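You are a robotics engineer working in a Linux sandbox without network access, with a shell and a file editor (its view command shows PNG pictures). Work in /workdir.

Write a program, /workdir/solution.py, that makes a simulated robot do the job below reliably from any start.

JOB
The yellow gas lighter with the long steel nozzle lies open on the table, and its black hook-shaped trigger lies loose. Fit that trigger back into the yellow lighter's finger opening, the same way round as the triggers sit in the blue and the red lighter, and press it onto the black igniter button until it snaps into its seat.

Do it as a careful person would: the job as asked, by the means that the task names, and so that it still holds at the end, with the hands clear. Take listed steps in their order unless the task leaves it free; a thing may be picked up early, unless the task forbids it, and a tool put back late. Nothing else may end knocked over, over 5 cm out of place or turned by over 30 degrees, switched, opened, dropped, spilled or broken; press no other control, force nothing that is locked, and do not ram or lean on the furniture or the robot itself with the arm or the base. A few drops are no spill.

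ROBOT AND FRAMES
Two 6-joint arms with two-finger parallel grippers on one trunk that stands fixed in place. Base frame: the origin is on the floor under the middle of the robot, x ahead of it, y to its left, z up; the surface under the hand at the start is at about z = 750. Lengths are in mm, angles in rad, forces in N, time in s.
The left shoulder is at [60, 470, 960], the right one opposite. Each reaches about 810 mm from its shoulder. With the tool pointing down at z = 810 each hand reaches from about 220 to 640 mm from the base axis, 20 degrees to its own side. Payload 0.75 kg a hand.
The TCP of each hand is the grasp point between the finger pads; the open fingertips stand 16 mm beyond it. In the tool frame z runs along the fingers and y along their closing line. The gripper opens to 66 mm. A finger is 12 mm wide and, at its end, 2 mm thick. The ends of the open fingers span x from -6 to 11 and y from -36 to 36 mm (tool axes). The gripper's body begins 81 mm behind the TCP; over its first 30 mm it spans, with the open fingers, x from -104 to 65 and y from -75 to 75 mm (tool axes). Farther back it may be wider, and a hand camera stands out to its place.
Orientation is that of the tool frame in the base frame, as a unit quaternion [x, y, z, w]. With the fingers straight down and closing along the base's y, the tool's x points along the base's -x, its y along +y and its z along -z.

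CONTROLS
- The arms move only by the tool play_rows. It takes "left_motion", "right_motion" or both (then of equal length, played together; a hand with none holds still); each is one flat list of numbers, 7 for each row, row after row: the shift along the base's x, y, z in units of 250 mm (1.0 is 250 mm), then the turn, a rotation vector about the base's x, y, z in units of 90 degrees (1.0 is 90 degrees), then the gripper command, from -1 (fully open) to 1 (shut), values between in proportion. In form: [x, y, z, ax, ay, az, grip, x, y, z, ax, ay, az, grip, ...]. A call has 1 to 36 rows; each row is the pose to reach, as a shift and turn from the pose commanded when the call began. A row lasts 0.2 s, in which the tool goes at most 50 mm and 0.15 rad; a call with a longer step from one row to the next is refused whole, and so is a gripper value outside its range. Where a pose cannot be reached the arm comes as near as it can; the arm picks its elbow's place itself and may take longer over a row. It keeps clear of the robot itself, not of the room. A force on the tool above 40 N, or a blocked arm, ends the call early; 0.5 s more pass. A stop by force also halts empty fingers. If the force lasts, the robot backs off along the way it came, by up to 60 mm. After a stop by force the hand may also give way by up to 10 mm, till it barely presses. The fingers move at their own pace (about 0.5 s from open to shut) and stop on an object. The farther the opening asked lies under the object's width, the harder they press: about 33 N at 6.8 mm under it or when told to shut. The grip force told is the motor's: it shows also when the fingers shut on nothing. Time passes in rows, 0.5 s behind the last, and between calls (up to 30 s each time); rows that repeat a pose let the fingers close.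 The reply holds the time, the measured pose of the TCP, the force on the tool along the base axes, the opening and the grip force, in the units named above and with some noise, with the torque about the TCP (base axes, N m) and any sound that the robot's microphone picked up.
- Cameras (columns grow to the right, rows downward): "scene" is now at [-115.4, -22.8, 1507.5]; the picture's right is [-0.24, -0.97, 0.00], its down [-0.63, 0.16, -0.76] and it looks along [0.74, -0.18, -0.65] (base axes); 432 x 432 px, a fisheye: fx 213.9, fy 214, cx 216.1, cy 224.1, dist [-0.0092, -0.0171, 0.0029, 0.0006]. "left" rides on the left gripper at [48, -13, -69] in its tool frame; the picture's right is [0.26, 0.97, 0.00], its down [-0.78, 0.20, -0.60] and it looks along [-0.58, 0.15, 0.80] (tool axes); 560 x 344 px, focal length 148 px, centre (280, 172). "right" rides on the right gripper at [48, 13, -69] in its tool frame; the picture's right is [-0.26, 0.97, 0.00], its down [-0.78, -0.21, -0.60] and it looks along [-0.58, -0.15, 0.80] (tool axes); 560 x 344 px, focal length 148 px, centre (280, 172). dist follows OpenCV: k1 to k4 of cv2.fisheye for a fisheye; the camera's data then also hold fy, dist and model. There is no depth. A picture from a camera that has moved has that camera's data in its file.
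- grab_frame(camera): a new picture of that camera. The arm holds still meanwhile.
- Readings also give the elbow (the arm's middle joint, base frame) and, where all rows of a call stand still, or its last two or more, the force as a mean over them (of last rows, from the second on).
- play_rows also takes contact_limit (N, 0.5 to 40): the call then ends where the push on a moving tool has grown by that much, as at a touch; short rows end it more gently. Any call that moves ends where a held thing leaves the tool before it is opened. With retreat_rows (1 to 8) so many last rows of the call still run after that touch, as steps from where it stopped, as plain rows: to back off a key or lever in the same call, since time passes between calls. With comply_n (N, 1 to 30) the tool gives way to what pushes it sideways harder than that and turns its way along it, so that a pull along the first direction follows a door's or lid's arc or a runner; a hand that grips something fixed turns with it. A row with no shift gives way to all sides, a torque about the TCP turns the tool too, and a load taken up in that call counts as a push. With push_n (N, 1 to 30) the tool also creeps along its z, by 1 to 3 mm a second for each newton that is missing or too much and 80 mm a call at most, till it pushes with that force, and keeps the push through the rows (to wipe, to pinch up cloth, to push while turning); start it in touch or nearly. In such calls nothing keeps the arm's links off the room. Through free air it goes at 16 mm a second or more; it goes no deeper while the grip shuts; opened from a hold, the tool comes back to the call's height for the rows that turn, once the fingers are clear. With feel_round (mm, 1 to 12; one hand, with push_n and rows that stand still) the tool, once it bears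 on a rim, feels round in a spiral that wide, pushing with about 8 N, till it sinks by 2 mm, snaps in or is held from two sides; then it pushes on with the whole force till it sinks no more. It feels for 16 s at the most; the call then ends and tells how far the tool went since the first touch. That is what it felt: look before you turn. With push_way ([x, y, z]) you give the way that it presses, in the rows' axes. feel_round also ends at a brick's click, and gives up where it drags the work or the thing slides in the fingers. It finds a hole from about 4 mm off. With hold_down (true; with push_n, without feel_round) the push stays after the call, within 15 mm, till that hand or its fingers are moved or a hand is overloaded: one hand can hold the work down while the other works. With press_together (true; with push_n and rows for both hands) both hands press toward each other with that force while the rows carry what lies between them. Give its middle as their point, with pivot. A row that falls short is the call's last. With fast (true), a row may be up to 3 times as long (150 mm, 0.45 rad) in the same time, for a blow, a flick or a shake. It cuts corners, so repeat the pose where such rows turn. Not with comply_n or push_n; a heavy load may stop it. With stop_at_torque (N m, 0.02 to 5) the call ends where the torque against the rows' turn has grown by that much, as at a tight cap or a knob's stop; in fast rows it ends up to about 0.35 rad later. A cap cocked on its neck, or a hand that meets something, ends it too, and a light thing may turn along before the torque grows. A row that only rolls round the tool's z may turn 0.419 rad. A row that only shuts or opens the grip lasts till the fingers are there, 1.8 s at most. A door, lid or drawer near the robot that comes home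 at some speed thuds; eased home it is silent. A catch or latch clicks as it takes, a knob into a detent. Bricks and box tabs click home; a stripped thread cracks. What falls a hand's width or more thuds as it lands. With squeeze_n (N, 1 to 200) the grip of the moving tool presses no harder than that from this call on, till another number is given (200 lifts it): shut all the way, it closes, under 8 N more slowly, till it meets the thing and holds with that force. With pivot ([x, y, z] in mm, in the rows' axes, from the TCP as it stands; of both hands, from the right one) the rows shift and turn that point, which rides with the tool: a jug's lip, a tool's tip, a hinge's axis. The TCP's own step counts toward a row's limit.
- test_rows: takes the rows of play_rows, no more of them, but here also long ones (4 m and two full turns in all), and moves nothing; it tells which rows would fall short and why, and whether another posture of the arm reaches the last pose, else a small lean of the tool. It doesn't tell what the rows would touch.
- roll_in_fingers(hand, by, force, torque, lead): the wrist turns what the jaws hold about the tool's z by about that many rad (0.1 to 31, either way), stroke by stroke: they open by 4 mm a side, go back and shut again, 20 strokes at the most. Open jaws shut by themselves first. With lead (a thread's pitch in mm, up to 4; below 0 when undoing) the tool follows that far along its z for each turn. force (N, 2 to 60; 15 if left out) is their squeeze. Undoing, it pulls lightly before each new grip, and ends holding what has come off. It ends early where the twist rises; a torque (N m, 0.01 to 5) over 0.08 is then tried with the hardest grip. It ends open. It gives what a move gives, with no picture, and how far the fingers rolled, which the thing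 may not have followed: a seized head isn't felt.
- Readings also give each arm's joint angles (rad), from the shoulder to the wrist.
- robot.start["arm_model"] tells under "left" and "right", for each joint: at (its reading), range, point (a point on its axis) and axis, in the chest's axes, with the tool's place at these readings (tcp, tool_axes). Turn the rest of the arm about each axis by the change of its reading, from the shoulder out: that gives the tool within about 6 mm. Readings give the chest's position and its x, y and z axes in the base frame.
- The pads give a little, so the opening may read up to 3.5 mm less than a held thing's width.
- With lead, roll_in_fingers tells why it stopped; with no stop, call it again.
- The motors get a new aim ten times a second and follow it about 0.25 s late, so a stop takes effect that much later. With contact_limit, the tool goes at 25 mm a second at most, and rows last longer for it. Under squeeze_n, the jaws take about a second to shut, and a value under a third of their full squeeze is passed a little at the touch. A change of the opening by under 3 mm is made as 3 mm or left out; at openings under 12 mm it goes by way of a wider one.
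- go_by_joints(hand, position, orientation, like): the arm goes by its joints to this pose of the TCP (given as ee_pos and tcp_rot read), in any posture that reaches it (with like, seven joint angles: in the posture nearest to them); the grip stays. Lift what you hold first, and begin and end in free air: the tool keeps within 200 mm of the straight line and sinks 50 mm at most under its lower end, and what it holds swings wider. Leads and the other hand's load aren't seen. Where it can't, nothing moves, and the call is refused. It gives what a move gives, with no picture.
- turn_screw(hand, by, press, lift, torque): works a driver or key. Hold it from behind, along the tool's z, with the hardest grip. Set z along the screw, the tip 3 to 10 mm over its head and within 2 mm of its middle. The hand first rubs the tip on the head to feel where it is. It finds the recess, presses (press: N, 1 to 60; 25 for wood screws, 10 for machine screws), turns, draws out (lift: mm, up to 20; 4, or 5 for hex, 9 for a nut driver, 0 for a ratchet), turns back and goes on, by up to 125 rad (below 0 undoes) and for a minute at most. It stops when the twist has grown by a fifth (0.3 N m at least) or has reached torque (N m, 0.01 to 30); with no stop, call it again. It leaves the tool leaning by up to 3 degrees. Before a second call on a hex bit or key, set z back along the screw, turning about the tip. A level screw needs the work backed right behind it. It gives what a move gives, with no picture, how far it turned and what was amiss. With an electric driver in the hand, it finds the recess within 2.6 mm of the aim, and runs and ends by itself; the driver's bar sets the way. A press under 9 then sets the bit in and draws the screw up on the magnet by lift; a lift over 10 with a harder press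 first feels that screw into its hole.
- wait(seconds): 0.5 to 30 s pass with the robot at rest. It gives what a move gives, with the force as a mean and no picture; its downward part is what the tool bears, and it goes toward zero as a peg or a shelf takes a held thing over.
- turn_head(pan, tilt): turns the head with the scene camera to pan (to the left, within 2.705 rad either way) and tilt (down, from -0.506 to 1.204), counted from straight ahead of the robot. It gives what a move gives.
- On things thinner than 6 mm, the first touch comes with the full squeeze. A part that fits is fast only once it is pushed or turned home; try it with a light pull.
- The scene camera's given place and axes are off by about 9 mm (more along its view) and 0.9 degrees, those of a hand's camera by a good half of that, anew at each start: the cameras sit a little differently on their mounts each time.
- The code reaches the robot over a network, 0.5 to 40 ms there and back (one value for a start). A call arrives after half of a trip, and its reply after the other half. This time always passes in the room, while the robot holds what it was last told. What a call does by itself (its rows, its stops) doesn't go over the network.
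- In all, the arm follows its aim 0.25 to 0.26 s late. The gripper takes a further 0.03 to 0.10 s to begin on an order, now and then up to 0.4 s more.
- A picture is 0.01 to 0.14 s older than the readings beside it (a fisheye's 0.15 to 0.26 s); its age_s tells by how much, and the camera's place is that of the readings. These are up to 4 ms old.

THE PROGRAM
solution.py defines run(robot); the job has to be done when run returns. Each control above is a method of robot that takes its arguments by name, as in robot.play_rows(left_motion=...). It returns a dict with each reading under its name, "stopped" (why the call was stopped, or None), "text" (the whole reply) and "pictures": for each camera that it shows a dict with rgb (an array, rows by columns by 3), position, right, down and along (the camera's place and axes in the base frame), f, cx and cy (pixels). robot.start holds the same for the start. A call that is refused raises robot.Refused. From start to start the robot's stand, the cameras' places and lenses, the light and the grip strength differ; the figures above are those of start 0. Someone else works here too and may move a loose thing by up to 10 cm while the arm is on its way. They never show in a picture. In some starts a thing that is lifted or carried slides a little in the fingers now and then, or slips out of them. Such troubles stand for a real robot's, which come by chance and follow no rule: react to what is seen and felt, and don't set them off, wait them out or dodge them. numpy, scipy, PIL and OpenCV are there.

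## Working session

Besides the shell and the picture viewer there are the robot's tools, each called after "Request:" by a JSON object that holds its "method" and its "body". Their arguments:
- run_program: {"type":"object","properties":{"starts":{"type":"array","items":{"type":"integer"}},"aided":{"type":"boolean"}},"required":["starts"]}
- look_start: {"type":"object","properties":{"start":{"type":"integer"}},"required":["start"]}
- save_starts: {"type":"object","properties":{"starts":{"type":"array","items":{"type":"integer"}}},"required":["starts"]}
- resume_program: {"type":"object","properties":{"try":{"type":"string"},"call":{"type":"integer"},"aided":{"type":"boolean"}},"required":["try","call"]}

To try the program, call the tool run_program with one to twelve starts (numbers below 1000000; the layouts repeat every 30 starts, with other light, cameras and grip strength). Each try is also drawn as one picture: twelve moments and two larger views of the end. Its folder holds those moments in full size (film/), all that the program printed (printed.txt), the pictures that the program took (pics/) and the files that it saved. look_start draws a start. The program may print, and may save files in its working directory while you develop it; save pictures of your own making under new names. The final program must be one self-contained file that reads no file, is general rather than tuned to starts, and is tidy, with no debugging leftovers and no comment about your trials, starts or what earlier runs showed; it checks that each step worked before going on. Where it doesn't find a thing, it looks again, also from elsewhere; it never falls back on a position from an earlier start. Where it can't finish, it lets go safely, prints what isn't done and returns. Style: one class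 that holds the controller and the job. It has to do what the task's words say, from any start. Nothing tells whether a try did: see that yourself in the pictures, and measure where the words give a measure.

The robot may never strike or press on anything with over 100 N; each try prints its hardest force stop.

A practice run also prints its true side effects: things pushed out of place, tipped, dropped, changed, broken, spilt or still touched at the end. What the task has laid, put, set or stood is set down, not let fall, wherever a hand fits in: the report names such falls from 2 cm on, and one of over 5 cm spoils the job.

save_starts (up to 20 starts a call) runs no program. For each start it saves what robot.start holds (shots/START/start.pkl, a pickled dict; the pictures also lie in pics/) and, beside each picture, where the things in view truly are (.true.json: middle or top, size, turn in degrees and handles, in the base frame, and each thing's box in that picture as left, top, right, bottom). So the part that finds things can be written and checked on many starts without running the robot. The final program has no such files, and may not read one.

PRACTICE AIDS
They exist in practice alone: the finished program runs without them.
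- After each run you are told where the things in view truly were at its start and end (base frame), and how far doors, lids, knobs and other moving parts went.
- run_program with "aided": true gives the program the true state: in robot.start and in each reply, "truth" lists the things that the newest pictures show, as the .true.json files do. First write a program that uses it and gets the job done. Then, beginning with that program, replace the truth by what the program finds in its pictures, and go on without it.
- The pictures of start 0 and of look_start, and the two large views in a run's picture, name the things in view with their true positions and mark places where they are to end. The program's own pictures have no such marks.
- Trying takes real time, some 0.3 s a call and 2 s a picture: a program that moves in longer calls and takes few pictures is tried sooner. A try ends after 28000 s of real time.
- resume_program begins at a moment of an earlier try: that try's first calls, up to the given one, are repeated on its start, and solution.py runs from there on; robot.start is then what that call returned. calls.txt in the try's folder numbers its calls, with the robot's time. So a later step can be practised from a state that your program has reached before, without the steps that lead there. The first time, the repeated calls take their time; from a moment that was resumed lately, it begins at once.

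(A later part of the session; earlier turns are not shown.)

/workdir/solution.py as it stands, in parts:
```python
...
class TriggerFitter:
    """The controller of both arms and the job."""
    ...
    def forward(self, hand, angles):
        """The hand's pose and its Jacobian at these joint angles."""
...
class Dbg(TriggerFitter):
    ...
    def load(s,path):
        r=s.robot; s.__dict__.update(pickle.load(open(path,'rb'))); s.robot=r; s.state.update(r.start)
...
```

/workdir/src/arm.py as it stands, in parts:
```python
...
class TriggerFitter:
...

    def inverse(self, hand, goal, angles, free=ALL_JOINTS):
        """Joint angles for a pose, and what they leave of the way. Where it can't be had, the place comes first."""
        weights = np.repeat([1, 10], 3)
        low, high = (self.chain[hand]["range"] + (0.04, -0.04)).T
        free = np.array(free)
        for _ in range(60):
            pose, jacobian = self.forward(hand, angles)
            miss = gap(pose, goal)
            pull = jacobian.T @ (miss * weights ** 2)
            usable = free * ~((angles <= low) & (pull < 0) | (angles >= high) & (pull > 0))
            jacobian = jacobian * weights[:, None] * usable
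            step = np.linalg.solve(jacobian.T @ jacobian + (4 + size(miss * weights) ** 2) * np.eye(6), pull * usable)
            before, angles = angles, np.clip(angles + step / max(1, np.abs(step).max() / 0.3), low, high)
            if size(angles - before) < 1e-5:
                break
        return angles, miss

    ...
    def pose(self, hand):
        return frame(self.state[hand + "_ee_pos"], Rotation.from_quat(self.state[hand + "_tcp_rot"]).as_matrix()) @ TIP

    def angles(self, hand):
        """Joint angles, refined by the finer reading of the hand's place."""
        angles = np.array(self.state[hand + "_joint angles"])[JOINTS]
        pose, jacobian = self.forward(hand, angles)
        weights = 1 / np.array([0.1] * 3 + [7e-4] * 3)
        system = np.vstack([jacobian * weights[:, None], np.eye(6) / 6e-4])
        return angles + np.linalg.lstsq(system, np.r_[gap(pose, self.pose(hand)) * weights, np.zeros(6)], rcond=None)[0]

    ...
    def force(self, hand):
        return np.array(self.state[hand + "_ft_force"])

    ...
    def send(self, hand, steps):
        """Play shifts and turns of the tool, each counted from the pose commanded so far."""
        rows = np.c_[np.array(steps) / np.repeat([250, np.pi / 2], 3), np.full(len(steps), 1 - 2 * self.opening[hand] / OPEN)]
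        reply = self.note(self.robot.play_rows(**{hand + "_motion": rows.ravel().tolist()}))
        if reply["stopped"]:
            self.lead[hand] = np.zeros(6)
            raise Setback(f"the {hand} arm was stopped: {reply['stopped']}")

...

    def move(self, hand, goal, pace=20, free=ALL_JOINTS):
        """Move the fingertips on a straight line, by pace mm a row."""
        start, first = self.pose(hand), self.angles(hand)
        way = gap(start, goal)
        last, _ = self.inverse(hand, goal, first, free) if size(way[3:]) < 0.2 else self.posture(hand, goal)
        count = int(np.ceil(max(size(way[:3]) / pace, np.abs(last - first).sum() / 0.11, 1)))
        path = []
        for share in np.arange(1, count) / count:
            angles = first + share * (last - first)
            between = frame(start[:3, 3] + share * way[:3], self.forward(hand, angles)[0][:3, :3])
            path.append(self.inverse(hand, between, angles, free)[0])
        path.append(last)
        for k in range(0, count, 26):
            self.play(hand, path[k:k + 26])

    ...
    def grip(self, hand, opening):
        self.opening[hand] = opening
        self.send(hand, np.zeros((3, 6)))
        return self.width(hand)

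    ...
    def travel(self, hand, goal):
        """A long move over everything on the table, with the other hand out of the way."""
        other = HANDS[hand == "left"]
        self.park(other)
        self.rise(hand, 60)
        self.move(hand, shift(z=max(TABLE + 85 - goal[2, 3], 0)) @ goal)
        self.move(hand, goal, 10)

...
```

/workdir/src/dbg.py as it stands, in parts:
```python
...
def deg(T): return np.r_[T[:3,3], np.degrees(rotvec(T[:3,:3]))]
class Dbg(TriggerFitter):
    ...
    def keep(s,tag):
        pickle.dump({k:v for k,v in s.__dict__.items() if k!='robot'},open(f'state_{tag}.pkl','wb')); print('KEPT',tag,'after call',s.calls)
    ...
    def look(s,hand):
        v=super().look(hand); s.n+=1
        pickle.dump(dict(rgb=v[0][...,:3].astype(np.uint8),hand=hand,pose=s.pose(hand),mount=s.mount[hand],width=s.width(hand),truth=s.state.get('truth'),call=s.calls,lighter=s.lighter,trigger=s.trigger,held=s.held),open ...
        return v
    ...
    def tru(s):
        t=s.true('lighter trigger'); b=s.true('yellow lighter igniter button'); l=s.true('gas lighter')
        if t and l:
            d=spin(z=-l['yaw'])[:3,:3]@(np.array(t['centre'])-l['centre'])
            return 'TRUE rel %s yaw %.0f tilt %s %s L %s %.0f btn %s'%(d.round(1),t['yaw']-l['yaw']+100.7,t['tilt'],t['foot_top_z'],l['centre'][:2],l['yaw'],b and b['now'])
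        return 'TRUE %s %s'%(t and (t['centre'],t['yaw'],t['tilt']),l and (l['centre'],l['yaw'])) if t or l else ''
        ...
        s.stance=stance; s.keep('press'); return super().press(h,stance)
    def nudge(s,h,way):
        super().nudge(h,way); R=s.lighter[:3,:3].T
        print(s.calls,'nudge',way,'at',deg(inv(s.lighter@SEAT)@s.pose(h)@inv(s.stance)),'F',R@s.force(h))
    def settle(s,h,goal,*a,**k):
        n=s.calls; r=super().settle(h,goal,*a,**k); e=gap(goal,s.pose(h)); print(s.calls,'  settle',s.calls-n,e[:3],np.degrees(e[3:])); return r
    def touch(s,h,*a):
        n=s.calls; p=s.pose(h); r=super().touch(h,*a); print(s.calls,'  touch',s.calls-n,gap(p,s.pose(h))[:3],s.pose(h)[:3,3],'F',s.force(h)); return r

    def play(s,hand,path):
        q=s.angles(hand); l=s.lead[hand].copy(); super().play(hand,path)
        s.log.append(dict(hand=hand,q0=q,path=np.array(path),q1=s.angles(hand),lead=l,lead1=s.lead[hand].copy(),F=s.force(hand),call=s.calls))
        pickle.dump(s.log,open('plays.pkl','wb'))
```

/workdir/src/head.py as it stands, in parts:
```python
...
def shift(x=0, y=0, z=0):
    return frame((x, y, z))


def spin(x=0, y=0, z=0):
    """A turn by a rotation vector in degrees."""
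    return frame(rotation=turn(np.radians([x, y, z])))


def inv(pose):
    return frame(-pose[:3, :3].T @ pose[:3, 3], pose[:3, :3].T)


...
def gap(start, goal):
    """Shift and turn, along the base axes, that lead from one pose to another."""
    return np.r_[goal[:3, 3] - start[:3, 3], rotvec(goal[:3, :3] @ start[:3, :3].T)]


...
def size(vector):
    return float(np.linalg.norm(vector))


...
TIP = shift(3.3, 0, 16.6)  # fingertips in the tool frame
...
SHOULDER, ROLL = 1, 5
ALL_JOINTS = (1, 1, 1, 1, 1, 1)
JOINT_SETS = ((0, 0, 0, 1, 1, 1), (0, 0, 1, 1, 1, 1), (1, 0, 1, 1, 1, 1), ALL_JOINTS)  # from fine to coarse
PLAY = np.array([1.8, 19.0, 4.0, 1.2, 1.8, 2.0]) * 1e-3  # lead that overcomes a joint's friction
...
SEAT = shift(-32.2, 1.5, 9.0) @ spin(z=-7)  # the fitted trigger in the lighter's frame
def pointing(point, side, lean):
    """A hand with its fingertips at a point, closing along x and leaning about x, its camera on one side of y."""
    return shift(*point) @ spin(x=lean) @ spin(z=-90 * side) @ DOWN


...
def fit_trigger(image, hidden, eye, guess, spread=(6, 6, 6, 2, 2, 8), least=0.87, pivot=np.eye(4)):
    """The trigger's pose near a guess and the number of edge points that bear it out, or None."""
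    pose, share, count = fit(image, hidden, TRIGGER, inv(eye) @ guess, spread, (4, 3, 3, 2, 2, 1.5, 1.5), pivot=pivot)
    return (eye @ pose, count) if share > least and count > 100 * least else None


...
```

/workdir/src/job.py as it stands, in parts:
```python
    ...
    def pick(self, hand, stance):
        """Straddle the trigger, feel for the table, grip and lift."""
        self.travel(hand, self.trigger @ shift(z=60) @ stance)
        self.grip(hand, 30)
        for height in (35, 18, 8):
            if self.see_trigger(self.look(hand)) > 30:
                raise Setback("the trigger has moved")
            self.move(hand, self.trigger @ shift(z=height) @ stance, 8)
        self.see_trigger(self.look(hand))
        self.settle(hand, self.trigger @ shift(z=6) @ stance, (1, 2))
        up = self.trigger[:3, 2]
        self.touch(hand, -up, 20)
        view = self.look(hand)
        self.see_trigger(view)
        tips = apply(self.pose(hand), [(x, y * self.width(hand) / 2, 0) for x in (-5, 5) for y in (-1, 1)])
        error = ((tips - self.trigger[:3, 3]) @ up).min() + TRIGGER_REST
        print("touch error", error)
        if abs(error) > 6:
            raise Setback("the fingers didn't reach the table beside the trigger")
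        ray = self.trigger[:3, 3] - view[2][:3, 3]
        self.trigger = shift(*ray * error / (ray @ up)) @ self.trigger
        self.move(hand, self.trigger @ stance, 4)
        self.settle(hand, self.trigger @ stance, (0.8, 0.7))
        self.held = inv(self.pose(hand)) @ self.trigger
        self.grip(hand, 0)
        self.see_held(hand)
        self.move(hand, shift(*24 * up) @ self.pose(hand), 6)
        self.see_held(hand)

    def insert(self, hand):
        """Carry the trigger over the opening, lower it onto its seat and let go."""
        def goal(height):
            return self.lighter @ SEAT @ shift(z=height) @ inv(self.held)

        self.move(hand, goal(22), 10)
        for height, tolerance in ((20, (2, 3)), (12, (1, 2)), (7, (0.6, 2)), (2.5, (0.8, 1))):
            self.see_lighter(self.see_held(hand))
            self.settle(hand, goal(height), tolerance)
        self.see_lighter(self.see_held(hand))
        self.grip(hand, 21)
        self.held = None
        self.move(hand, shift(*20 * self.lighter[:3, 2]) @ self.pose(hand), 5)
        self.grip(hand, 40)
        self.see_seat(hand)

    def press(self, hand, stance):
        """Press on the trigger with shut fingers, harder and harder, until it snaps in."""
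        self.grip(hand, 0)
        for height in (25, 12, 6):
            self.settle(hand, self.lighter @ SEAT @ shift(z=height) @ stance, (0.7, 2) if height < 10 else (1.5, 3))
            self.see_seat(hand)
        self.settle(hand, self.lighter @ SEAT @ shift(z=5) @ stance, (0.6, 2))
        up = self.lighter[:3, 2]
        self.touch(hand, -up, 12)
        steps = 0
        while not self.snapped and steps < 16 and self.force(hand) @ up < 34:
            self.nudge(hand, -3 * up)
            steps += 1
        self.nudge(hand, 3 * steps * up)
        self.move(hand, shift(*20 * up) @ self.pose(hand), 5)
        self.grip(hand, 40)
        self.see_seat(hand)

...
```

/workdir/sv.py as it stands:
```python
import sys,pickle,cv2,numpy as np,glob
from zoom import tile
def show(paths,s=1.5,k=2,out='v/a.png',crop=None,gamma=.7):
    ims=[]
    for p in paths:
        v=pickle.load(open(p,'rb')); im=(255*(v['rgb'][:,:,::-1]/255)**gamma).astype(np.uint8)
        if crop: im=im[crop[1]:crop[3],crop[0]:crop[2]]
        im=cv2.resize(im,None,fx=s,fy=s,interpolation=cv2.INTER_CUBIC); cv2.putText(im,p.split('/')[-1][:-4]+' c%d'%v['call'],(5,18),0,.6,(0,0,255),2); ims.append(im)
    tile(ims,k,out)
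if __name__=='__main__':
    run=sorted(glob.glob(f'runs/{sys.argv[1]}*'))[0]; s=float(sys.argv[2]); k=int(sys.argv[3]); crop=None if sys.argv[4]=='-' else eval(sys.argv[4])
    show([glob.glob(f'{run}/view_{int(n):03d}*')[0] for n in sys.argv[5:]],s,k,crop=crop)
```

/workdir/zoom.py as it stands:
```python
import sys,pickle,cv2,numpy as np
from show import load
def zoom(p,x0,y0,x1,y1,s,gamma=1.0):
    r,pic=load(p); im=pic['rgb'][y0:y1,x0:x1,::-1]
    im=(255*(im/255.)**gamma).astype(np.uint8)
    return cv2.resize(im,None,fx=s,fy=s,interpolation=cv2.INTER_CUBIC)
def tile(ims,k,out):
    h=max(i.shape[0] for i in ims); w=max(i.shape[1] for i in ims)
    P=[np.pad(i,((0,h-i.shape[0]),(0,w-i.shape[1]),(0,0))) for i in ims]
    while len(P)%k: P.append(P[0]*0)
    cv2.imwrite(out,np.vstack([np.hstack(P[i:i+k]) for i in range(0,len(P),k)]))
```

Request:
{"method": "run_program", "body": {"starts": [0,1], "aided": true}}

```text
start 0: the program ran to its end; ended at 149 s after 112 calls; force stops 0; side effects: none; picture: runs/039_start0/film.png
truly, at the start (base frame, mm): yellow lighter igniter button middle [277.0, 111.0, 759.0], slid to -0.0 (shut 0.0, open 4.0); lighter trigger middle [385.0, 13.0, 754.0], turned -90.0 degrees; ignition wire middle [305.0, 108.0, 761.0]; gas lighter middle [331.0, 105.0, 757.0], turned 0.0 degrees; gas hose middle [298.0, 105.0, 756.0]; yellow lighter gas lever middle [266.0, 101.0, 761.0], slid to -0.0 (shut 0.0, open 4.0); tape roll middle [572.0, 345.0, 763.0], turned -70.0 degrees; lighter cover middle [548.0, 184.0, 755.0], turned 58.0 degrees; small screwdriver middle [575.0, -7.0, 758.0], turned 51.0 degrees; tweezers middle [505.0, 476.0, 754.0], turned -8.0 degrees; lighter cover middle [525.0, -243.0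, 764.0], turned 3.0 degrees; lighter trigger middle [548.0, -239.0, 759.0], turned -90.0 degrees; gas lighter middle [581.0, -240.0, 757.0], turned 3.0 degrees; pliers middle [498.0, 562.0, 758.0], turned -22.0 degrees; tape tile middle [635.0, 425.0, 751.0], turned -82.0 degrees; lighter collar middle [640.0, -16.0, 759.0], turned -174.0 degrees
truly, at the end (base frame, mm): yellow lighter igniter button middle [278.0, 110.0, 759.0], slid to -0.0 (shut 0.0, open 4.0); lighter trigger middle [300.0, 105.0, 759.0], turned -105.0 degrees; ignition wire middle [305.0, 105.0, 757.0]; yellow lighter gas lever middle [266.0, 100.0, 761.0], slid to -0.0 (shut 0.0, open 4.0); gas hose middle [298.0, 102.0, 756.0]; gas lighter middle [331.0, 102.0, 757.0], turned -1.0 degrees; lighter cover middle [535.0, -317.0, 764.0], turned -4.0 degrees; lighter cover middle [525.0, -243.0, 764.0], turned 3.0 degrees; yellow lighter flame lever middle [257.0, 87.0, 759.0], turned to 0.0 degrees (shut -14.0, open 14.0); gas lighter middle [592.0, -320.0, 757.0], turned -4.0 degrees; gas lighter middle [581.0, -240.0, 757.0], turned 3.0 degrees; lighter trigger middle [548.0, -239.0, 759.0], turned -90.0 degrees; tape roll middle [572.0, 345.0, 763.0], turned -70.0 degrees; candle snuffer middle [486.0, -517.0, 766.0], turned -78.0 degrees; lighter cover middle [548.0, 184.0, 755.0], turned 58.0 degrees; pliers middle [498.0, 562.0, 758.0], turned -22.0 degrees
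truly, parts that move: yellow lighter igniter button slides from 0 (shut) to 4 (open) mm: -0 at the start, -0 to 0.1 on the way, -0 at the end; yellow lighter gas lever slides from 0 (shut) to 4 (open) mm: -0 at the start, -0 to -0 on the way, -0 at the end; yellow lighter flame lever turns from -14 (shut) to 14 (open) degrees: 0 at the start, 0 to 0 on the way, 0 at the end
.6  0.3 -0.7 -0.3]
67 v18 lighter [333.4 109.3 750.9   1.1   0.5  -0.8] moved 0.7 TRUE rel [-33.   2.  11.] yaw -9 tilt 2 [763.0, 772.0] L [331.0, 105.0] 0 btn None
75   settle 8 [-1.4  1.7 -1.3] [-0.  -1.6  0. ]
76 v19 held [ 0.9  2.2 -2.7 12.4 -1.2  4.2] w 11.8 seat [ -1.8   0.8   3.  -11.1   0.3  -3.2]
76 v19 lighter [332.6 109.4 750.7   0.6   0.4  -0.4] moved 0.8 TRUE rel [-33.   3.   5.] yaw -10 tilt 14 [755.0, 770.0] L [330.0, 105.0] 0 btn None
80 v20 lighter [332.  110.2 749.9   0.8   1.2  -0.1] moved 0.8 TRUE rel [-32.   2.   3.] yaw -10 tilt 14 [750.0, 770.0] L [330.0, 105.0] 0 btn -0.0
80 v20 seat [ -1.4   0.2   0.4 -10.6   9.8  -3.8]
choose 7.195197922889586e-05 left 1 0
85 v21 lighter [332.4 110.5 751.6  -0.7   0.6  -0.1] moved 1.6 TRUE rel [-32.   2.   3.] yaw -10 tilt 14 [750.0, 770.0] L [330.0, 105.0] 0 btn -0.0
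KEPT press after call 85
87   settle 1 [-0.3  0.7  0.1] [ 0.2  0.1 -0.3]
88 v22 lighter [333.2 109.7 749.4  -1.4   1.2  -0.2] moved 2.2 TRUE rel [-32.   2.   3.] yaw -10 tilt 14 [750.0, 770.0] L [330.0, 105.0] 0 btn -0.0
88 v22 seat [-1.6  0.2  1.7  7.3  4.3 -1. ]
90   settle 2 [ 0.4 -0.9 -2. ] [-0.7 -0.2  0.2]
91 v23 lighter [333.6 109.4 749.4  -1.    1.3  -0.3] moved 0.6 TRUE rel [-32.   2.   3.] yaw -10 tilt 14 [750.0, 770.0] L [330.0, 105.0] 0 btn -0.0
91 v23 seat [-1.3  0.2  0.6  5.8  5.3  0.2]
95   settle 4 [-0.3 -0.  -0. ] [-0.7  0.1 -0.2]
96 v24 lighter [333.5 109.3 749.5  -0.8   1.3  -0.3] moved 0.2 TRUE rel [-32.   2.   3.] yaw -10 tilt 14 [750.0, 770.0] L [330.0, 105.0] 0 btn -0.0
96 v24 seat [-1.5  0.2  0.1  6.5  7.6 -0.1]
96   settle 0 [-0.2  0.1  1. ] [-0.9  0.1 -0.2]
99   touch 3 [ 1.2 -1.7 -3.3] [300.4  99.8 765.3] F [ 0.9  1.4 14.6]
100 nudge [-0.1 -0.  -3. ] at [ 1.8 -2.   2.2 -1.3 -0.4 -0.2] F [-0.8  2.  18.7]
101 nudge [-0.1 -0.  -3. ] at [ 2.2 -2.4  2.2 -1.5 -0.6 -0.2] F [-3.9  5.5 23.6]
102 nudge [-0.1 -0.  -3. ] at [ 2.5 -3.2  2.2 -1.7 -0.5 -0.2] F [-6.9  8.6 24.4]
103 nudge [-0.1 -0.  -3. ] at [ 3.  -4.5  2.  -2.  -0.6 -0.2] F [-6.6  9.5 29.7]
104 nudge [-0.1 -0.  -3. ] at [ 3.5 -5.   2.  -2.2 -0.8 -0.2] F [-8.2  9.9 31.3]
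   call 105 HEARD snap STOPPED None
105 nudge [-0.1 -0.  -3. ] at [ 4.2 -5.4 -0.7 -2.3 -0.9 -0.2] F [-9.  11.7 30.9]
106 nudge [ 0.4  0.3 18. ] at [ 3.  -4.1 -0.4 -1.9 -0.5 -0.2] F [ 0.3 -2.2  6.1]
109 v25 lighter [334.1 106.6 749.9  -0.7   1.3  -1.9] moved 1.9 TRUE rel [-31.    2.5   2. ] yaw -3 tilt 0 [755.0, 763.0] L [331.0, 102.0] -1 btn -0.0
109 v25 seat [-0.8 -0.2 -0.4  1.5 -0.4  5.6]

start 1: the program ran to its end; ended at 130 s after 98 calls; force stops 0; side effects: none; picture: runs/039_start1/film.png
truly, at the start (base frame, mm): lighter trigger middle [435.0, -87.0, 754.0], turned -90.0 degrees; ignition wire middle [355.0, 8.0, 761.0]; yellow lighter gas lever middle [316.0, 1.0, 761.0], slid to -0.0 (shut 0.0, open 4.0); gas hose middle [348.0, 5.0, 756.0]; gas lighter middle [381.0, 5.0, 757.0], turned 0.0 degrees; yellow lighter flame lever middle [307.0, -12.0, 759.0], turned to 0.0 degrees (shut -14.0, open 14.0); small screwdriver middle [625.0, -107.0, 758.0], turned 51.0 degrees; lighter cover middle [575.0, -343.0, 764.0], turned 3.0 degrees; lighter trigger middle [598.0, -339.0, 759.0], turned -90.0 degrees; gas lighter middle [631.0, -340.0, 757.0], turned 3.0 degrees; lighter cover middle [585.0, -417.0, 764.0], turned -4.0 degrees; lighter cover middle [598.0, 84.0, 755.0], turned 58.0 degrees; lighter collar middle [646.0, -346.0, 759.0], turned 5.0 degrees; lighter collar middle [690.0, -116.0, 759.0], turned -174.0 degrees; gas lighter middle [641.0, -420.0, 757.0], turned -4.0 degrees; lace mat middle [650.0, 0.0, 750.0], its own corners [[526.0, 173.0, 750.0], [526.0, -173.0, 750.0], [774.0, -174.0, 750.0], [774.0, 173.0, 750.0]], 100% lying open
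truly, at the end (base frame, mm): yellow lighter igniter button middle [328.0, 10.0, 759.0], slid to -0.0 (shut 0.0, open 4.0); lighter cover middle [575.0, -343.0, 764.0], turned 3.0 degrees; lighter cover middle [585.0, -417.0, 764.0], turned -4.0 degrees; gas lighter middle [631.0, -340.0, 757.0], turned 3.0 degrees; yellow lighter flame lever middle [307.0, -13.0, 759.0], turned to 0.0 degrees (shut -14.0, open 14.0); gas lighter middle [641.0, -420.0, 757.0], turned -4.0 degrees; yellow lighter gas lever middle [316.0, 0.0, 761.0], slid to -0.0 (shut 0.0, open 4.0); lighter trigger middle [350.0, 5.0, 759.0], turned -107.0 degrees; ignition wire middle [355.0, 5.0, 757.0]; gas hose middle [348.0, 3.0, 756.0]; gas lighter middle [382.0, 2.0, 757.0], turned -1.0 degrees; tape roll middle [622.0, 245.0, 763.0], turned -70.0 degrees; candle snuffer middle [536.0, -617.0, 766.0], turned -78.0 degrees; lighter cover middle [598.0, 84.0, 755.0], turned 58.0 degrees; tape tile middle [685.0, 325.0, 751.0], turned -82.0 degrees
truly, parts that move: yellow lighter gas lever slides from 0 (shut) to 4 (open) mm: -0 at the start, -0 to -0 on the way, -0 at the end; yellow lighter flame lever turns from -14 (shut) to 14 (open) degrees: 0 at the start, 0 to 0 on the way, 0 at the end; yellow lighter igniter button slides from 0 (shut) to 4 (open) mm: -0 at the start, -0 to 0.1 on the way, -0 at the end
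 -0.3  3.5 -1.9  0.1 -0.6]
55 v16 lighter [383.5  -0.6 752.5  -1.5   0.9   1.5] moved 1.1 TRUE rel [-32.   3.   6.] yaw -8 tilt 3 [758.0, 768.0] L [381.0, 4.0] 0 btn 0.0
59 v17 lighter [383.1  -0.5 751.8  -1.3   1.2   1.6] moved 0.5 TRUE rel [-31.   3.   3.] yaw -8 tilt 13 [750.0, 769.0] L [381.0, 4.0] 0 btn -0.0
59 v17 seat [ 0.1  1.   0.9 -8.3  9.5 -1.8]
choose 0.0001517048803300723 left 1 0
66 v18 lighter [384.5  12.7 749.3   0.4  -0.5   0.6] moved 13.9 TRUE rel [-31.   3.   3.] yaw -8 tilt 13 [750.0, 769.0] L [381.0, 4.0] 0 btn -0.0
KEPT press after call 66
68   settle 1 [-1.1 -0.3  1.2] [-0.6  0.7 -0.4]
69 v19 lighter [385.1  11.3 747.9   1.    0.1   0.4] moved 1.9 TRUE rel [-31.   3.   3.] yaw -8 tilt 13 [750.0, 769.0] L [381.0, 4.0] 0 btn -0.0
69 v19 seat [-0.3  1.   0.9  4.5  4.4  0.1]
72   settle 3 [ 0.2 -0.3  2.2] [0.2 0.5 0.2]
73 v20 lighter [384.9  11.3 748.2   2.    0.    0.5] moved 0.4 TRUE rel [-31.   3.   3.] yaw -8 tilt 13 [750.0, 769.0] L [381.0, 4.0] 0 btn -0.0
73 v20 seat [-0.1  1.  -0.3  5.4  7.8  0.2]
75   settle 2 [-0.   0.7  0.2] [-1.2  0.3 -0. ]
76 v21 lighter [385.4  10.9 748.2   1.7  -0.1   0.5] moved 0.6 TRUE rel [-31.   3.   3.] yaw -8 tilt 13 [750.0, 769.0] L [381.0, 4.0] 0 btn -0.0
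76 v21 seat [-0.   1.   0.   0.8  5.2  0.3]
78   settle 2 [ 0.3  0.3 -1.3] [-1.2  0.1 -0. ]
81   touch 3 [ 0.3 -0.3 -3.3] [351.7   1.7 760.5] F [ 0.6 -0.7 15.4]
82 nudge [ 0.   0.1 -3. ] at [ 1.3 -0.8 -0.  -1.6 -0.2 -0.3] F [ 2.2 -3.1 18.1]
83 nudge [ 0.   0.1 -3. ] at [ 1.8 -1.2 -0.1 -1.7 -0.3 -0.3] F [-1.7  4.8 19.1]
84 nudge [ 0.   0.1 -3. ] at [ 2.5 -2.5 -0.3 -1.9 -0.5 -0.3] F [ 1.2 -1.3 21.5]
85 nudge [ 0.   0.1 -3. ] at [ 3.1 -3.  -0.5 -2.2 -0.7 -0.5] F [ 4.7 -7.1 24.6]
86 nudge [ 0.   0.1 -3. ] at [ 4.  -4.2 -0.5 -2.6 -1.  -0.5] F [-6.3  8.7 24.3]
87 nudge [ 0.   0.1 -3. ] at [ 5.1 -5.5 -0.5 -2.9 -1.2 -0.5] F [-3.   5.2 26.6]
88 nudge [ 0.   0.1 -3. ] at [ 5.5 -5.9 -0.5 -3.  -1.4 -0.5] F [-6.7 11.5 27. ]
89 nudge [ 0.   0.1 -3. ] at [ 6.3 -7.  -0.5 -3.1 -1.6 -0.5] F [-6.  12.9 30. ]
90 nudge [ 0.   0.1 -3. ] at [ 7.4 -8.4 -0.8 -3.7 -1.9 -0.5] F [ 1.  -0.6 30.3]
   call 91 HEARD snap STOPPED None
91 nudge [ 0.   0.1 -3. ] at [ 8.1 -8.9 -1.7 -3.8 -2.  -0.5] F [-4.8  7.  31.8]
92 nudge [-0.  -0.9 30. ] at [ 3.7 -3.6 -1.2 -2.3 -0.9 -0.5] F [ 0.2 -1.1 10.2]
95 v22 lighter [386.3   9.  747.2   1.4   0.2  -1. ] moved 1.6 TRUE rel [-32.    2.4   2. ] yaw -5 tilt 0 [755.0, 763.0] L [382.0, 2.0] -1 btn -0.0
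95 v22 seat [-0.4 -0.5 -0.6  2.3 -1.7  3.4]
```

```bash
cd /workdir; cat > t15.py <<'E'
import pickle,glob,sys,numpy as np
from solution import *
class R: pass
run=sorted(glob.glob(f'runs/{sys.argv[1]}*'))[0]; s=int(run.split('start')[1]); r=R(); r.start=pickle.load(open(f'shots/{s%30}/start.pkl','rb')); c=TriggerFitter(r)
np.set_printoptions(precision=1,suppress=True,linewidth=220)
for p in pickle.load(open(run+'/plays.pkl','rb')):
    if int(sys.argv[2])<=p['call']<=int(sys.argv[3]):
        h=p['hand']; f=lambda q:c.forward(h,q)[0][:3,3]
        print(p['call'],len(p['path']),'want',(p['path'][-1]-p['q0'])*1e3,'got',(p['q1']-p['q0'])*1e3,'lead',p['lead']*1e3,'dx',f(p['path'][-1])-f(p['q0']),'err',f(p['q1'])-f(p['path'][-1]))
E
python3 t15.py 039_start0 55 76; echo; python3 t15.py 039_start1 40 56; grep -n "settle\|held" runs/039_start1/printed.txt | cut -c1-150;  rm -f v/a.png; python3 sv.py 039_start0 4 3 "(220,85,350,185)" 18 19 20 21 24 25
```

```text
56 3 want [  1.   33.  -24.1  -3.5  14.5   2.3] got [  2.6  33.  -15.5  -2.7   8.7   7.1] lead [-0.6  7.6  4.   3.6 -1.8 -5.5] dx [ 0.6 -0.5 -8.5] err [-2.   1.5 -1.9]
57 1 want [ 0.   0.  -8.7 -4.7  6.  -0.8] got [  0.   -0.1 -10.7  -3.8   7.1  -0.2] lead [ 0.5 19.  -4.  -1.2  1.8  0.6] dx [ 2.  -1.5  1.9] err [ 0.2 -0.6  0.5]
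59 2 want [  0.    0.   22.8  -0.4 -41.7  -5.1] got [  0.7  -0.3  19.5  -3.6 -42.5  -4.5] lead [ 0.5  7.7 -2.  -1.2  0.7 -2.6] dx [-0.3  0.4 -5.2] err [ 1.1 -1.2  0.9]
60 1 want [0.  0.  0.  1.7 7.4 1. ] got [0.1 0.2 0.  0.1 1.9 0. ] lead [-0.1  7.9  4.   2.8 -1.  -2. ] dx [-1.1  1.2  0. ] err [ 0.8 -0.8 -0.1]
61 1 want [0.  0.  0.  1.2 5.3 1.3] got [ 0.2  0.1  1.1  6.2 10.1 -2.1] lead [-0.3  7.4  1.6  3.6  1.8  2.9] dx [-0.8  0.8  0. ] err [-1.6  0.8 -0.2]
62 1 want [ 0.   0.   0.  -5.5 -7.   4.1] got [  1.1  -0.5   0.3 -11.3   1.9  10.5] lead [-0.5  7.3  0.5  0.4  0.5  6. ] dx [ 1.6 -0.8 -0. ] err [-0.6  1.9  0.2]
63 1 want [ 0.   0.   0.   2.9 -8.9 -3.4] got [  0.4   0.2   0.1   0.9 -17.5   0.6] lead [-1.6  7.8  0.2 -0.4 -5.4  0.6] dx [ 0.6 -1.9 -0.1] err [ 1.1 -1.4 -0.1]
64 1 want [ 0.   0.   0.   1.1  8.2 -3.1] got [ 1.5  0.2  0.1 -0.3  1.9 -2.3] lead [-1.1  7.4  0.1  3.3 -0.5 -6. ] dx [-1.1  1.4  0. ] err [ 0.4 -1.3 -0.1]
65 1 want [ 0.   0.   0.  -2.4  6.   3.2] got [ 1.1 -0.3  0.5 -5.6 11.   5.5] lead [-2.2  7.2  0.   3.6  1.8 -2. ] dx [-0.4  1.3  0. ] err [-0.6  1.1  0. ]
66 1 want [ 0.   0.   0.   0.4 -5.7  0.6] got [-0.2  0.1 -0.2  1.1 -0.1 -0.4] lead [-1.8  7.5 -0.5 -0.4  0.5  0.6] dx [ 0.6 -1.1 -0. ] err [-0.7  1.   0. ]
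68 2 want [ -8.2   0.   24.6  17.6 -51.8 -11.7] got [ -5.6  -0.9  19.   22.  -46.7 -20.6] lead [-0.5  7.4 -0.3  0.6 -5.4  3. ] dx [ 0.8 -0.4 -5.5] err [-0.7 -2.2  1.6]
69 1 want [ -2.7  17.6 -26.3  -3.8  42.    8. ] got [  0.3   8.3 -15.9  -1.9  27.   10.5] lead [-1.8  8.4  4.   0.4 -1.8 -0.6] dx [ 0.7  2.2 -1.6] err [-0.9 -1.5  1.6]
70 1 want [  0.    0.    7.4  -9.9 -11.    6.1] got [ 0.3  0.1  0.  -1.2  0.6 -0.7] lead [-4.8 19.  -4.  -1.2  1.8  0.6] dx [ 0.9  1.5 -1.6] err [-0.9 -1.3  1.6]
71 1 want [  0.    0.    7.2  -9.5 -11.4   7.6] got [ 1.9 -0.1  2.7 -6.2 -6.9  0.7] lead [-1.   7.5 11.4 -1.2 -1.8  6. ] dx [ 0.9  1.3 -1.6] err [-0.6 -1.5  1. ]
72 1 want [ 0.   0.   4.8 -8.4 -4.8 12.2] got [  5.8   0.4   6.2 -15.5 -10.7  27.3] lead [-2.7  7.6  4.  -1.2 -1.8  6. ] dx [ 0.6  1.5 -1. ] err [-0.7 -1.3 -0.5]
73 1 want [ 0.   0.   0.  -8.1  3.2  1. ] got [  1.2   0.   -0.4 -13.3  -0.4   1.4] lead [-5.4  7.2  2.6 -0.4 -0.5  0.6] dx [0.7 1.3 0. ] err [ 0.8 -0.6  0.1]
74 1 want [0.  0.  0.  2.2 4.4 2.8] got [-0.6 -0.1  4.  -2.1  0.1  6.2] lead [-1.9  7.2  2.  -0.4  5.4  1.6] dx [-0.8  0.6  0. ] err [ 0.4  1.1 -0.8]
75 1 want [ 0.   0.  -5.5  6.2  7.3 -5.4] got [-0.  -0.5  1.3  7.   4.1 -5.5] lead [-0.1  7.3 -2.4  3.6  5.4  0.6] dx [-0.4 -1.1  1.2] err [-1.3  1.7 -1.3]

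40 1 want [  0.    0.    0.   -1.4 -10.6  -0.5] got [ 0.  -0.1  0.5 -8.6 -9.8  1.4] lead [-0.6  7.  -7.3 -3.6  1.8  2. ] dx [1.5 1.8 0.2] err [ 1.  -1.  -0.2]
41 1 want [ 0.   0.   0.   7.2 -1.5 -1.9] got [ 0.1  0.1  5.2  8.9 -8.5  0.1] lead [-0.6  7.1 -2.1 -0.4 -1.8 -3.9] dx [-1.   1.   0.1] err [-0.4 -0.  -1.4]
42 1 want [ 0.   0.  -8.6 -2.5 12.4 -1.3] got [ 0.1  0.2 -0.3  0.4  9.9 -6.4] lead [-0.7  7.1 -6.8  0.4 -0.5 -5.9] dx [ 0.4 -0.1  2.3] err [-1.7 -1.6 -2.4]
43 1 want [ 0.   0.  -8.7 -3.1  2.9  5.2] got [-0.2  0.3 -9.1 -0.4 11.6  6.7] lead [ -0.8   6.9 -12.   -3.6   1.8  -0.9] dx [1.7 1.6 2.4] err [-1.3 -1.3 -0.2]
44 1 want [ 0.   0.   0.  -2.  -8.4 -2. ] got [ 0.7 -0.3 -5.1 -8.7 -3.5 -5.2] lead [-0.5  6.6 -4.  -3.6  0.5  0.6] dx [1.3 1.3 0.1] err [1.1 0.1 1.5]
45 1 want [0.  0.  0.  4.  3.7 5.4] got [-0.8  0.8 -1.1  7.6 -3.1  2.5] lead [-1.2  6.9  3.5 -0.4 -1.8 -0.6] dx [-1.1 -0.2 -0. ] err [0.7 1.6 0.1]
47 3 want [  2.4  49.3 -74.9 -12.3  77.5  12.1] got [  3.6  50.8 -77.4 -12.7  81.8  21.2] lead [0.  6.2 2.7 0.4 5.4 2. ] dx [-0.3 -1.6 -7. ] err [-0.8 -0.  -0.2]
48 1 want [ 0.   0.   0.  -3.1 -2.1 -6.5] got [ 1.6  1.6 -3.4 -7.  -3.6 -2.4] lead [ 0.6 17.5 -1.5 -0.8  1.1  0.6] dx [ 0.8  0.  -0. ] err [0.5 1.  0.1]
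49 1 want [ 0.   0.   0.  -0.7  5.  -0.6] got [ 0.1  0.1 -0.2 -0.1 -0.1 -3.4] lead [-1.   6.   1.9 -0.4 -0.5 -2. ] dx [-0.5 -1.  -0. ] err [0.4 1.1 0. ]
50 1 want [ 0.   0.   0.  -1.1  5.3  3.1] got [-0.1  0.3 -1.7  0.7 10.6  0.5] lead [-0.9  6.   1.8 -1.8  5.4 -0.6] dx [-0.4 -1.1 -0. ] err [-0.6 -0.4  0.3]
52 2 want [  0.    0.   16.4   0.9 -29.3  -0.3] got [  0.4  -0.6   7.8  -0.2 -31.4  -0.7] lead [-0.6  5.7  3.3 -3.6  0.5  4.6] dx [ 0.5  0.9 -4.5] err [1.8 2.9 2.8]
53 2 want [ 0.   0.   9.7 -0.1  0.9  1.3] got [ 0.2 -1.6  9.9 -0.8 -6.8  0.1] lead [-1.1  6.2  4.   2.3 -0.5  1.2] dx [-1.8 -2.9 -2.8] err [1.  1.6 0.9]
54 1 want [ 0.   0.   0.  -0.1  9.   1.8] got [-0.3  0.   0.3  0.4  8.9  0.4] lead [-0.9  7.9  3.8  1.2  5.4  3.2] dx [-1.  -1.6 -0.1] err [-0.  -0.1 -0.1]
8:18   settle 1 [ 0.4 -0.5 -1.2] [ 0.6 -1.  -0.1]
12:28   settle 4 [0.2 0.3 0.1] [-0.2  0.8  0.2]
13:30 v10 held [ 0.4  0.7 -0.6  1.9  0.8  1.2] w 11.7 seat [ 91.6 -84.5  -2.   -2.   -1.6  17. ]
14:32 v11 held [ 0.5  0.8 -0.9  1.7  1.   1.2] w 11.7 seat [ 91.1 -85.7  13.9  -2.2  -1.5  17.2]
16:34 v12 held [ 0.5  0.8 -1.   0.6  1.4  1.5] w 11.5 seat [ 1.9 -2.  25.8  0.4 -1.  -0.7]
18:36   settle 2 [-0.9 -0.8 -1.9] [ 0.5 -0.5 -0.1]
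19:37 v13 held [ 0.6  0.9 -1.3  0.9  1.5  1.6] w 11.5 seat [-0.9 -0.9 18.3  0.2 -0.6 -0.3]
21:45   settle 8 [0.8 1.6 1.5] [ 1.1 -1.1 -0.1]
22:46 v14 held [ 0.6  0.9 -1.3  0.4  1.4  1.6] w 11.5 seat [ 0.5  1.6 13.4  1.8 -0.9 -0.1]
24:50   settle 4 [-0.5 -0.2  0.1] [-0.6  0.   0.1]
25:51 v15 held [ 0.7  1.  -1.5  0.7  1.4  1.7] w 11.5 seat [-0.6 -0.2  7.3 -0.9 -0.  -0. ]
27:54   settle 3 [ 0.1 -0.1  0.7] [-0.6 -0.6  0. ]
28:55 v16 held [ 0.7  1.1 -1.6  2.1  0.7  2.3] w 11.7 seat [ 0.  -0.3  3.5 -1.9  0.1 -0.6]
35:68   settle 1 [-1.1 -0.3  1.2] [-0.6  0.7 -0.4]
38:72   settle 3 [ 0.2 -0.3  2.2] [0.2 0.5 0.2]
41:75   settle 2 [-0.   0.7  0.2] [-1.2  0.3 -0. ]
44:78   settle 2 [ 0.3  0.3 -1.3] [-1.2  0.1 -0. ]
```

View /workdir/v/a.png

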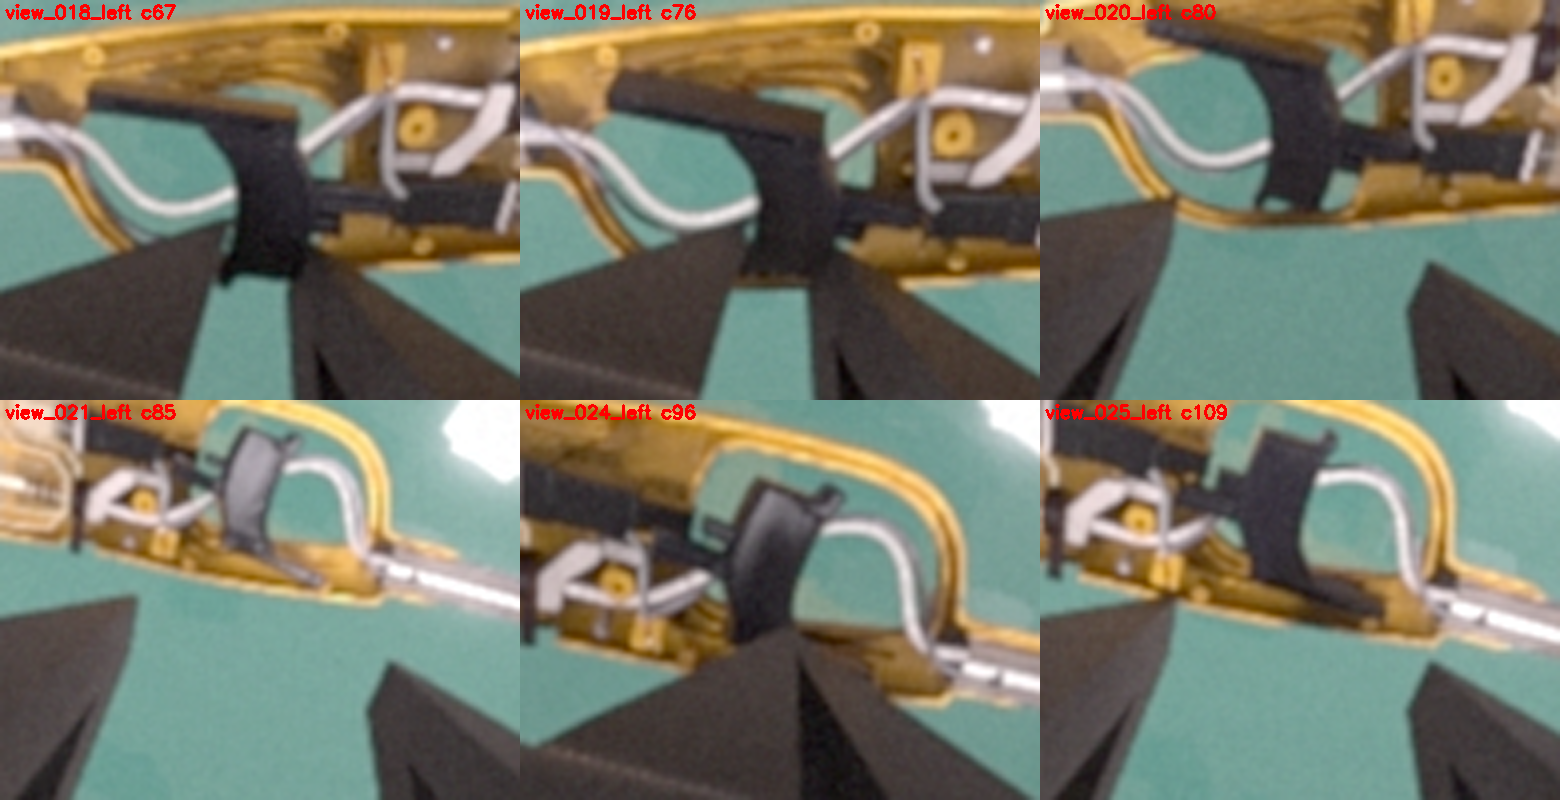

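```bash
cd /workdir; grep KEPT runs/039_start*/printed.txt; cat > src/x30.py <<'E'
SIDE={holding:-1,pressing:1}
def run(robot):
    c=Dbg(robot); c.load('/workdir/runs/039_startSTART/state_insert.pkl'); h='HAND'; c.calls=0
    goal=c.lighter@SEAT@shift(z=30)@inv(c.held); c.move(h,goal,10); c.move(h,goal,10)
    goal=c.pose(h); rng=np.random.default_rng(1); free=(1,0,1,1,1,1)
    def raw(aims):
        tools=[c.forward(h,a)[0]@inv(TIP) for a in aims]; c.send(h,[gap(tools[0],t) for t in tools[1:]])
    for up,tw,prof in ((6,.012,(1,1,0,0)),(6,.012,(1,1,.5,0,0)),(9,.016,(1,1,.66,.33,0,0)),(9,.016,(1,1,.3,0,0)),(4,.009,(1,1,0,0))):
        q=c.angles(h); _,J=c.forward(h,q)
        D=np.zeros(6); D[0]=tw; D[2:5]=np.linalg.solve(J[:3,2:5],np.array([0,0,up])-J[:3,0]*tw); D[5]=.02
        print('D',D*1e3,prof); E=[];Q=[]
        for k in range(9):
            g=shift(*rng.uniform(-.7,.7,3))@goal; q=c.angles(h); t,_=c.inverse(h,g,q,free); lead=c.lead[h]
            raw([q+lead]+[q+lead+(t-q)+D*s for s in prof]); e=gap(g,c.pose(h)); E.append(e[:3]); Q.append((c.angles(h)-t)*1e3)
        print('  first',E[0],'then rms',np.sqrt((np.array(E[1:])**2).mean(0)).round(2).tolist(),'max',np.abs(E[1:]).max(0),'joint rms',np.sqrt((np.array(Q[1:])**2).mean(0)))
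E
sed 's/START/0/;s/HAND/left/' src/x30.py > src/x.py; ./mk.sh head.py arm.py job.py dbg.py x.py
```

```text
runs/039_start0/printed.txt:KEPT pick after call 22
runs/039_start0/printed.txt:KEPT insert after call 50
runs/039_start0/printed.txt:KEPT press after call 85
runs/039_start1/printed.txt:KEPT pick after call 7
runs/039_start1/printed.txt:KEPT insert after call 32
runs/039_start1/printed.txt:KEPT press after call 66
```

Request:
{"method": "resume_program", "body": {"try": "039_start0", "call": 50}}

```text
start 0: the program ran to its end; ended at 146 s after 47 calls; force stops 0; side effects: lighter trigger is still touched; picture: runs/040_start0/film.png
truly, at the start (base frame, mm): yellow lighter igniter button middle [277.0, 111.0, 759.0], slid to -0.0 (shut 0.0, open 4.0); lighter trigger middle [385.0, 13.0, 754.0], turned -90.0 degrees; ignition wire middle [305.0, 108.0, 761.0]; gas lighter middle [331.0, 105.0, 757.0], turned 0.0 degrees; gas hose middle [298.0, 105.0, 756.0]; yellow lighter gas lever middle [266.0, 101.0, 761.0], slid to -0.0 (shut 0.0, open 4.0); tape roll middle [572.0, 345.0, 763.0], turned -70.0 degrees; lighter cover middle [548.0, 184.0, 755.0], turned 58.0 degrees; small screwdriver middle [575.0, -7.0, 758.0], turned 51.0 degrees; tweezers middle [505.0, 476.0, 754.0], turned -8.0 degrees; lighter cover middle [525.0, -243.0, 764.0], turned 3.0 degrees; lighter trigger middle [548.0, -239.0, 759.0], turned -90.0 degrees; gas lighter middle [581.0, -240.0, 757.0], turned 3.0 degrees; pliers middle [498.0, 562.0, 758.0], turned -22.0 degrees; tape tile middle [635.0, 425.0, 751.0], turned -82.0 degrees; lighter collar middle [640.0, -16.0, 759.0], turned -174.0 degrees
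truly, at the end (base frame, mm): lighter trigger middle [301.0, 105.0, 796.0], turned -109.0 degrees; gas lighter middle [331.0, 105.0, 757.0], turned 0.0 degrees; lighter cover middle [548.0, 184.0, 755.0], turned 58.0 degrees; nozzle insulator middle [537.0, 45.0, 754.0], turned -62.0 degrees; small screwdriver middle [575.0, -7.0, 758.0], turned 51.0 degrees; lighter cover middle [535.0, -317.0, 764.0], turned -4.0 degrees; lace mat middle [600.0, 100.0, 750.0], its own corners [[476.0, 273.0, 750.0], [476.0, -73.0, 750.0], [724.0, -74.0, 750.0], [724.0, 273.0, 750.0]], 100% lying open; lighter cover middle [525.0, -243.0, 764.0], turned 3.0 degrees; gas lighter middle [592.0, -320.0, 757.0], turned -4.0 degrees; gas lighter middle [581.0, -240.0, 757.0], turned 3.0 degrees; lighter trigger middle [548.0, -239.0, 759.0], turned -90.0 degrees; candle snuffer middle [486.0, -517.0, 766.0], turned -78.0 degrees; tape roll middle [572.0, 345.0, 763.0], turned -70.0 degrees; lighter collar middle [606.0, -328.0, 759.0], turned -2.0 degrees; lighter collar middle [597.0, -246.0, 759.0], turned 5.0 degrees; sponge middle [580.0, -560.0, 766.0]
truly, parts that move: yellow lighter igniter button slides from 0 (shut) to 4 (open) mm: -0 at the start, -0 to -0 on the way, -0 at the end; yellow lighter gas lever slides from 0 (shut) to 4 (open) mm: -0 at the start, -0 to -0 on the way, -0 at the end
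D [ 12.    0.  -24.8 -28.8  45.8  20. ] (1, 1, 0, 0)
  first [-2.2  0.2 -1.4] then rms [0.34, 0.51, 0.84] max [0.6 1.3 1.6] joint rms [1.5 0.5 3.7 2.7 4.6 2.1]
D [ 12.    0.  -24.6 -28.6  45.3  20. ] (1, 1, 0.5, 0, 0)
  first [-0.3 -0.3  0.4] then rms [0.3, 0.78, 0.85] max [0.5 1.5 1.2] joint rms [2.2 0.6 3.6 5.4 4.4 6.7]
D [ 16.    0.  -36.6 -37.9  67.   20. ] (1, 1, 0.66, 0.33, 0, 0)
  first [-0.1  0.1 -1.2] then rms [0.41, 0.48, 0.98] max [0.6 0.8 1.9] joint rms [1.4 0.8 3.7 2.6 5.1 3.5]
D [ 16.    0.  -36.4 -37.5  67.   20. ] (1, 1, 0.3, 0, 0)
  first [ 0.1  0.  -0.4] then rms [0.64, 0.48, 0.52] max [1.1 1.  0.8] joint rms [2.4 0.6 2.4 3.6 3.1 5.4]
D [  9.    0.  -16.3 -21.2  29.8  20. ] (1, 1, 0, 0)
  first [ 0.8  0.5 -0.8] then rms [0.4, 0.74, 0.58] max [0.6 1.5 1. ] joint rms [1.6 0.3 2.5 4.6 2.7 4.4]
```

```bash
cd /workdir; python3 - <<'E'
p='src/arm.py'; t=open(p).read()
a=t.index('    def settle('); b=t.index('    def nudge(')
t=t[:a]+'''    def settle(self, hand, goal, across=0.6, height=1.0):
        """Bring the fingertips within these tolerances of a pose.

        The shoulder, which sticks most, rests for the last millimetres. The other joints
        lift the hand and land it again, so that each of them stops from the same side.
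        """
        goal = self.forward(hand, self.inverse(hand, goal, self.angles(hand))[0])[0]
        for _ in range(9):
            miss = gap(self.pose(hand), goal)
            if size(miss[:3]) > 7 or size(miss[3:]) > 0.06:
                self.move(hand, goal, 6)
            elif size(miss[:2]) > across or abs(miss[2]) > height:
                landed, _ = self.inverse(hand, goal, self.angles(hand), (1, 0, 1, 1, 1, 1))
                lifted, _ = self.inverse(hand, shift(z=6) @ goal, landed + (0.012, 0, 0, 0, 0, 0.02), (0, 0, 1, 1, 1, 0))
                self.play(hand, [lifted, lifted, landed])
            else:
                return

'''+t[b:]
t=t.replace("def move(self, hand, goal, pace=20, free=ALL_JOINTS):","def move(self, hand, goal, pace=20):").replace("self.inverse(hand, goal, first, free) if","self.inverse(hand, goal, first) if").replace("self.inverse(hand, between, angles, free)[0]","self.inverse(hand, between, angles)[0]")
t=t.replace("free=ALL_JOINTS):\n        \"\"\"Joint angles for a pose, and","free=(1, 1, 1, 1, 1, 1)):\n        \"\"\"Joint angles for a pose, and")
open(p,'w').write(t)
p='src/head.py'; t=open(p).read()
t=''.join(l for l in t.splitlines(True) if not l.startswith(('ALL_JOINTS','JOINT_SETS')))
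open(p,'w').write(t)
p='src/job.py'; t=open(p).read()
t=t.replace("@ stance, (1, 2))","@ stance, 1, 2)").replace("@ stance, (0.8, 0.7))","@ stance, 0.8, 0.8)").replace("goal(height), tolerance)","goal(height), *tolerance)").replace("(0.7, 2) if height < 10 else (1.5, 3))","*((0.7, 2) if height < 10 else (1.5, 3)))").replace("@ stance, (0.6, 2))","@ stance, 0.6, 2)")
open(p,'w').write(t)
E
cat > src/x31.py <<'E'
SIDE={holding:-1,pressing:1}
class X(Dbg):
    def see_lighter(s,v): return TriggerFitter.see_lighter(s,v)
    def see_held(s,h): return TriggerFitter.see_held(s,h)
    def settle(s,h,goal,*a):
        n=s.calls; TriggerFitter.settle(s,h,goal,*a); print('[s%d]'%(s.calls-n),end=' ')
    def st(s,h,tag=''):
        v=s.look(h); s.see_lighter(v); f=fit_trigger(*v,s.lighter@s.seat,(2,2,1.5,10,10,5),.3)
        if f: s.seat=inv(s.lighter)@f[0]
        print(s.calls,'v%d'%s.n,tag,deg(s.seat),'hand',(inv(s.lighter)@s.pose(h))[:3,3],'F',s.lighter[:3,:3].T@s.force(h),s.tru())
def run(robot):
    c=X(robot); c.load('/workdir/runs/039_startSTART/state_insert.pkl'); h='HAND'; c.calls=0
    c.seat=S=shift(*SEATXY,9)@spin(z=YAW)
    goal=lambda z:c.lighter@S@shift(z=z)@inv(c.held)
    c.move(h,goal(22),10)
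    for z,tol in ((18,(2,3)),(10,(1,2)),(7,(.6,1.5)),(3.5,(.7,1))):
        c.see_lighter(c.see_held(h)); c.settle(h,goal(z),*tol)
    c.see_lighter(c.see_held(h)); c.seat=inv(c.lighter)@c.pose(h)@c.held; c.st(h,'held')
    c.grip(h,21); c.held=None; c.st(h,'open'); c.move(h,shift(z=20)@c.pose(h),5); c.grip(h,40); c.st(h,'up')
    st=pointing((0,0,0),1,0); c.travel(h,c.lighter@shift(-33,-9,50)@st); c.st(h,'over'); c.grip(h,0); c.settle(h,c.lighter@shift(-33,-9,30)@st,2,3); c.st(h); c.keep('over')
    for z,tol in ((22,(1,2)),(18,(.6,1.5))): c.settle(h,c.lighter@shift(*PRESS,z)@st,*tol); c.st(h)
    up=c.lighter[:3,2]; c.touch(h,-up,12); c.st(h,'touch'); n=0
    while not c.snapped and n<14 and c.force(h)@up<33: TriggerFitter.nudge(c,h,-3*up); n+=1; c.st(h)
    TriggerFitter.nudge(c,h,3*n*up); c.move(h,shift(z=20)@c.pose(h),5); c.grip(h,40); c.st(h,'end')
E
cat > xr.sh <<'E'
#!/bin/bash
# xr.sh file start hand 'python lines'
cd /workdir; (echo "$4"; sed "s/START/$2/;s/HAND/$3/" src/$1) > src/x.py; ./mk.sh head.py arm.py job.py dbg.py x.py
E
chmod +x xr.sh; ./xr.sh x31.py 0 left 'SEATXY=(-32.5,1.5); YAW=0; PRESS=(-33,-9)'
```

```text
(no output)
```

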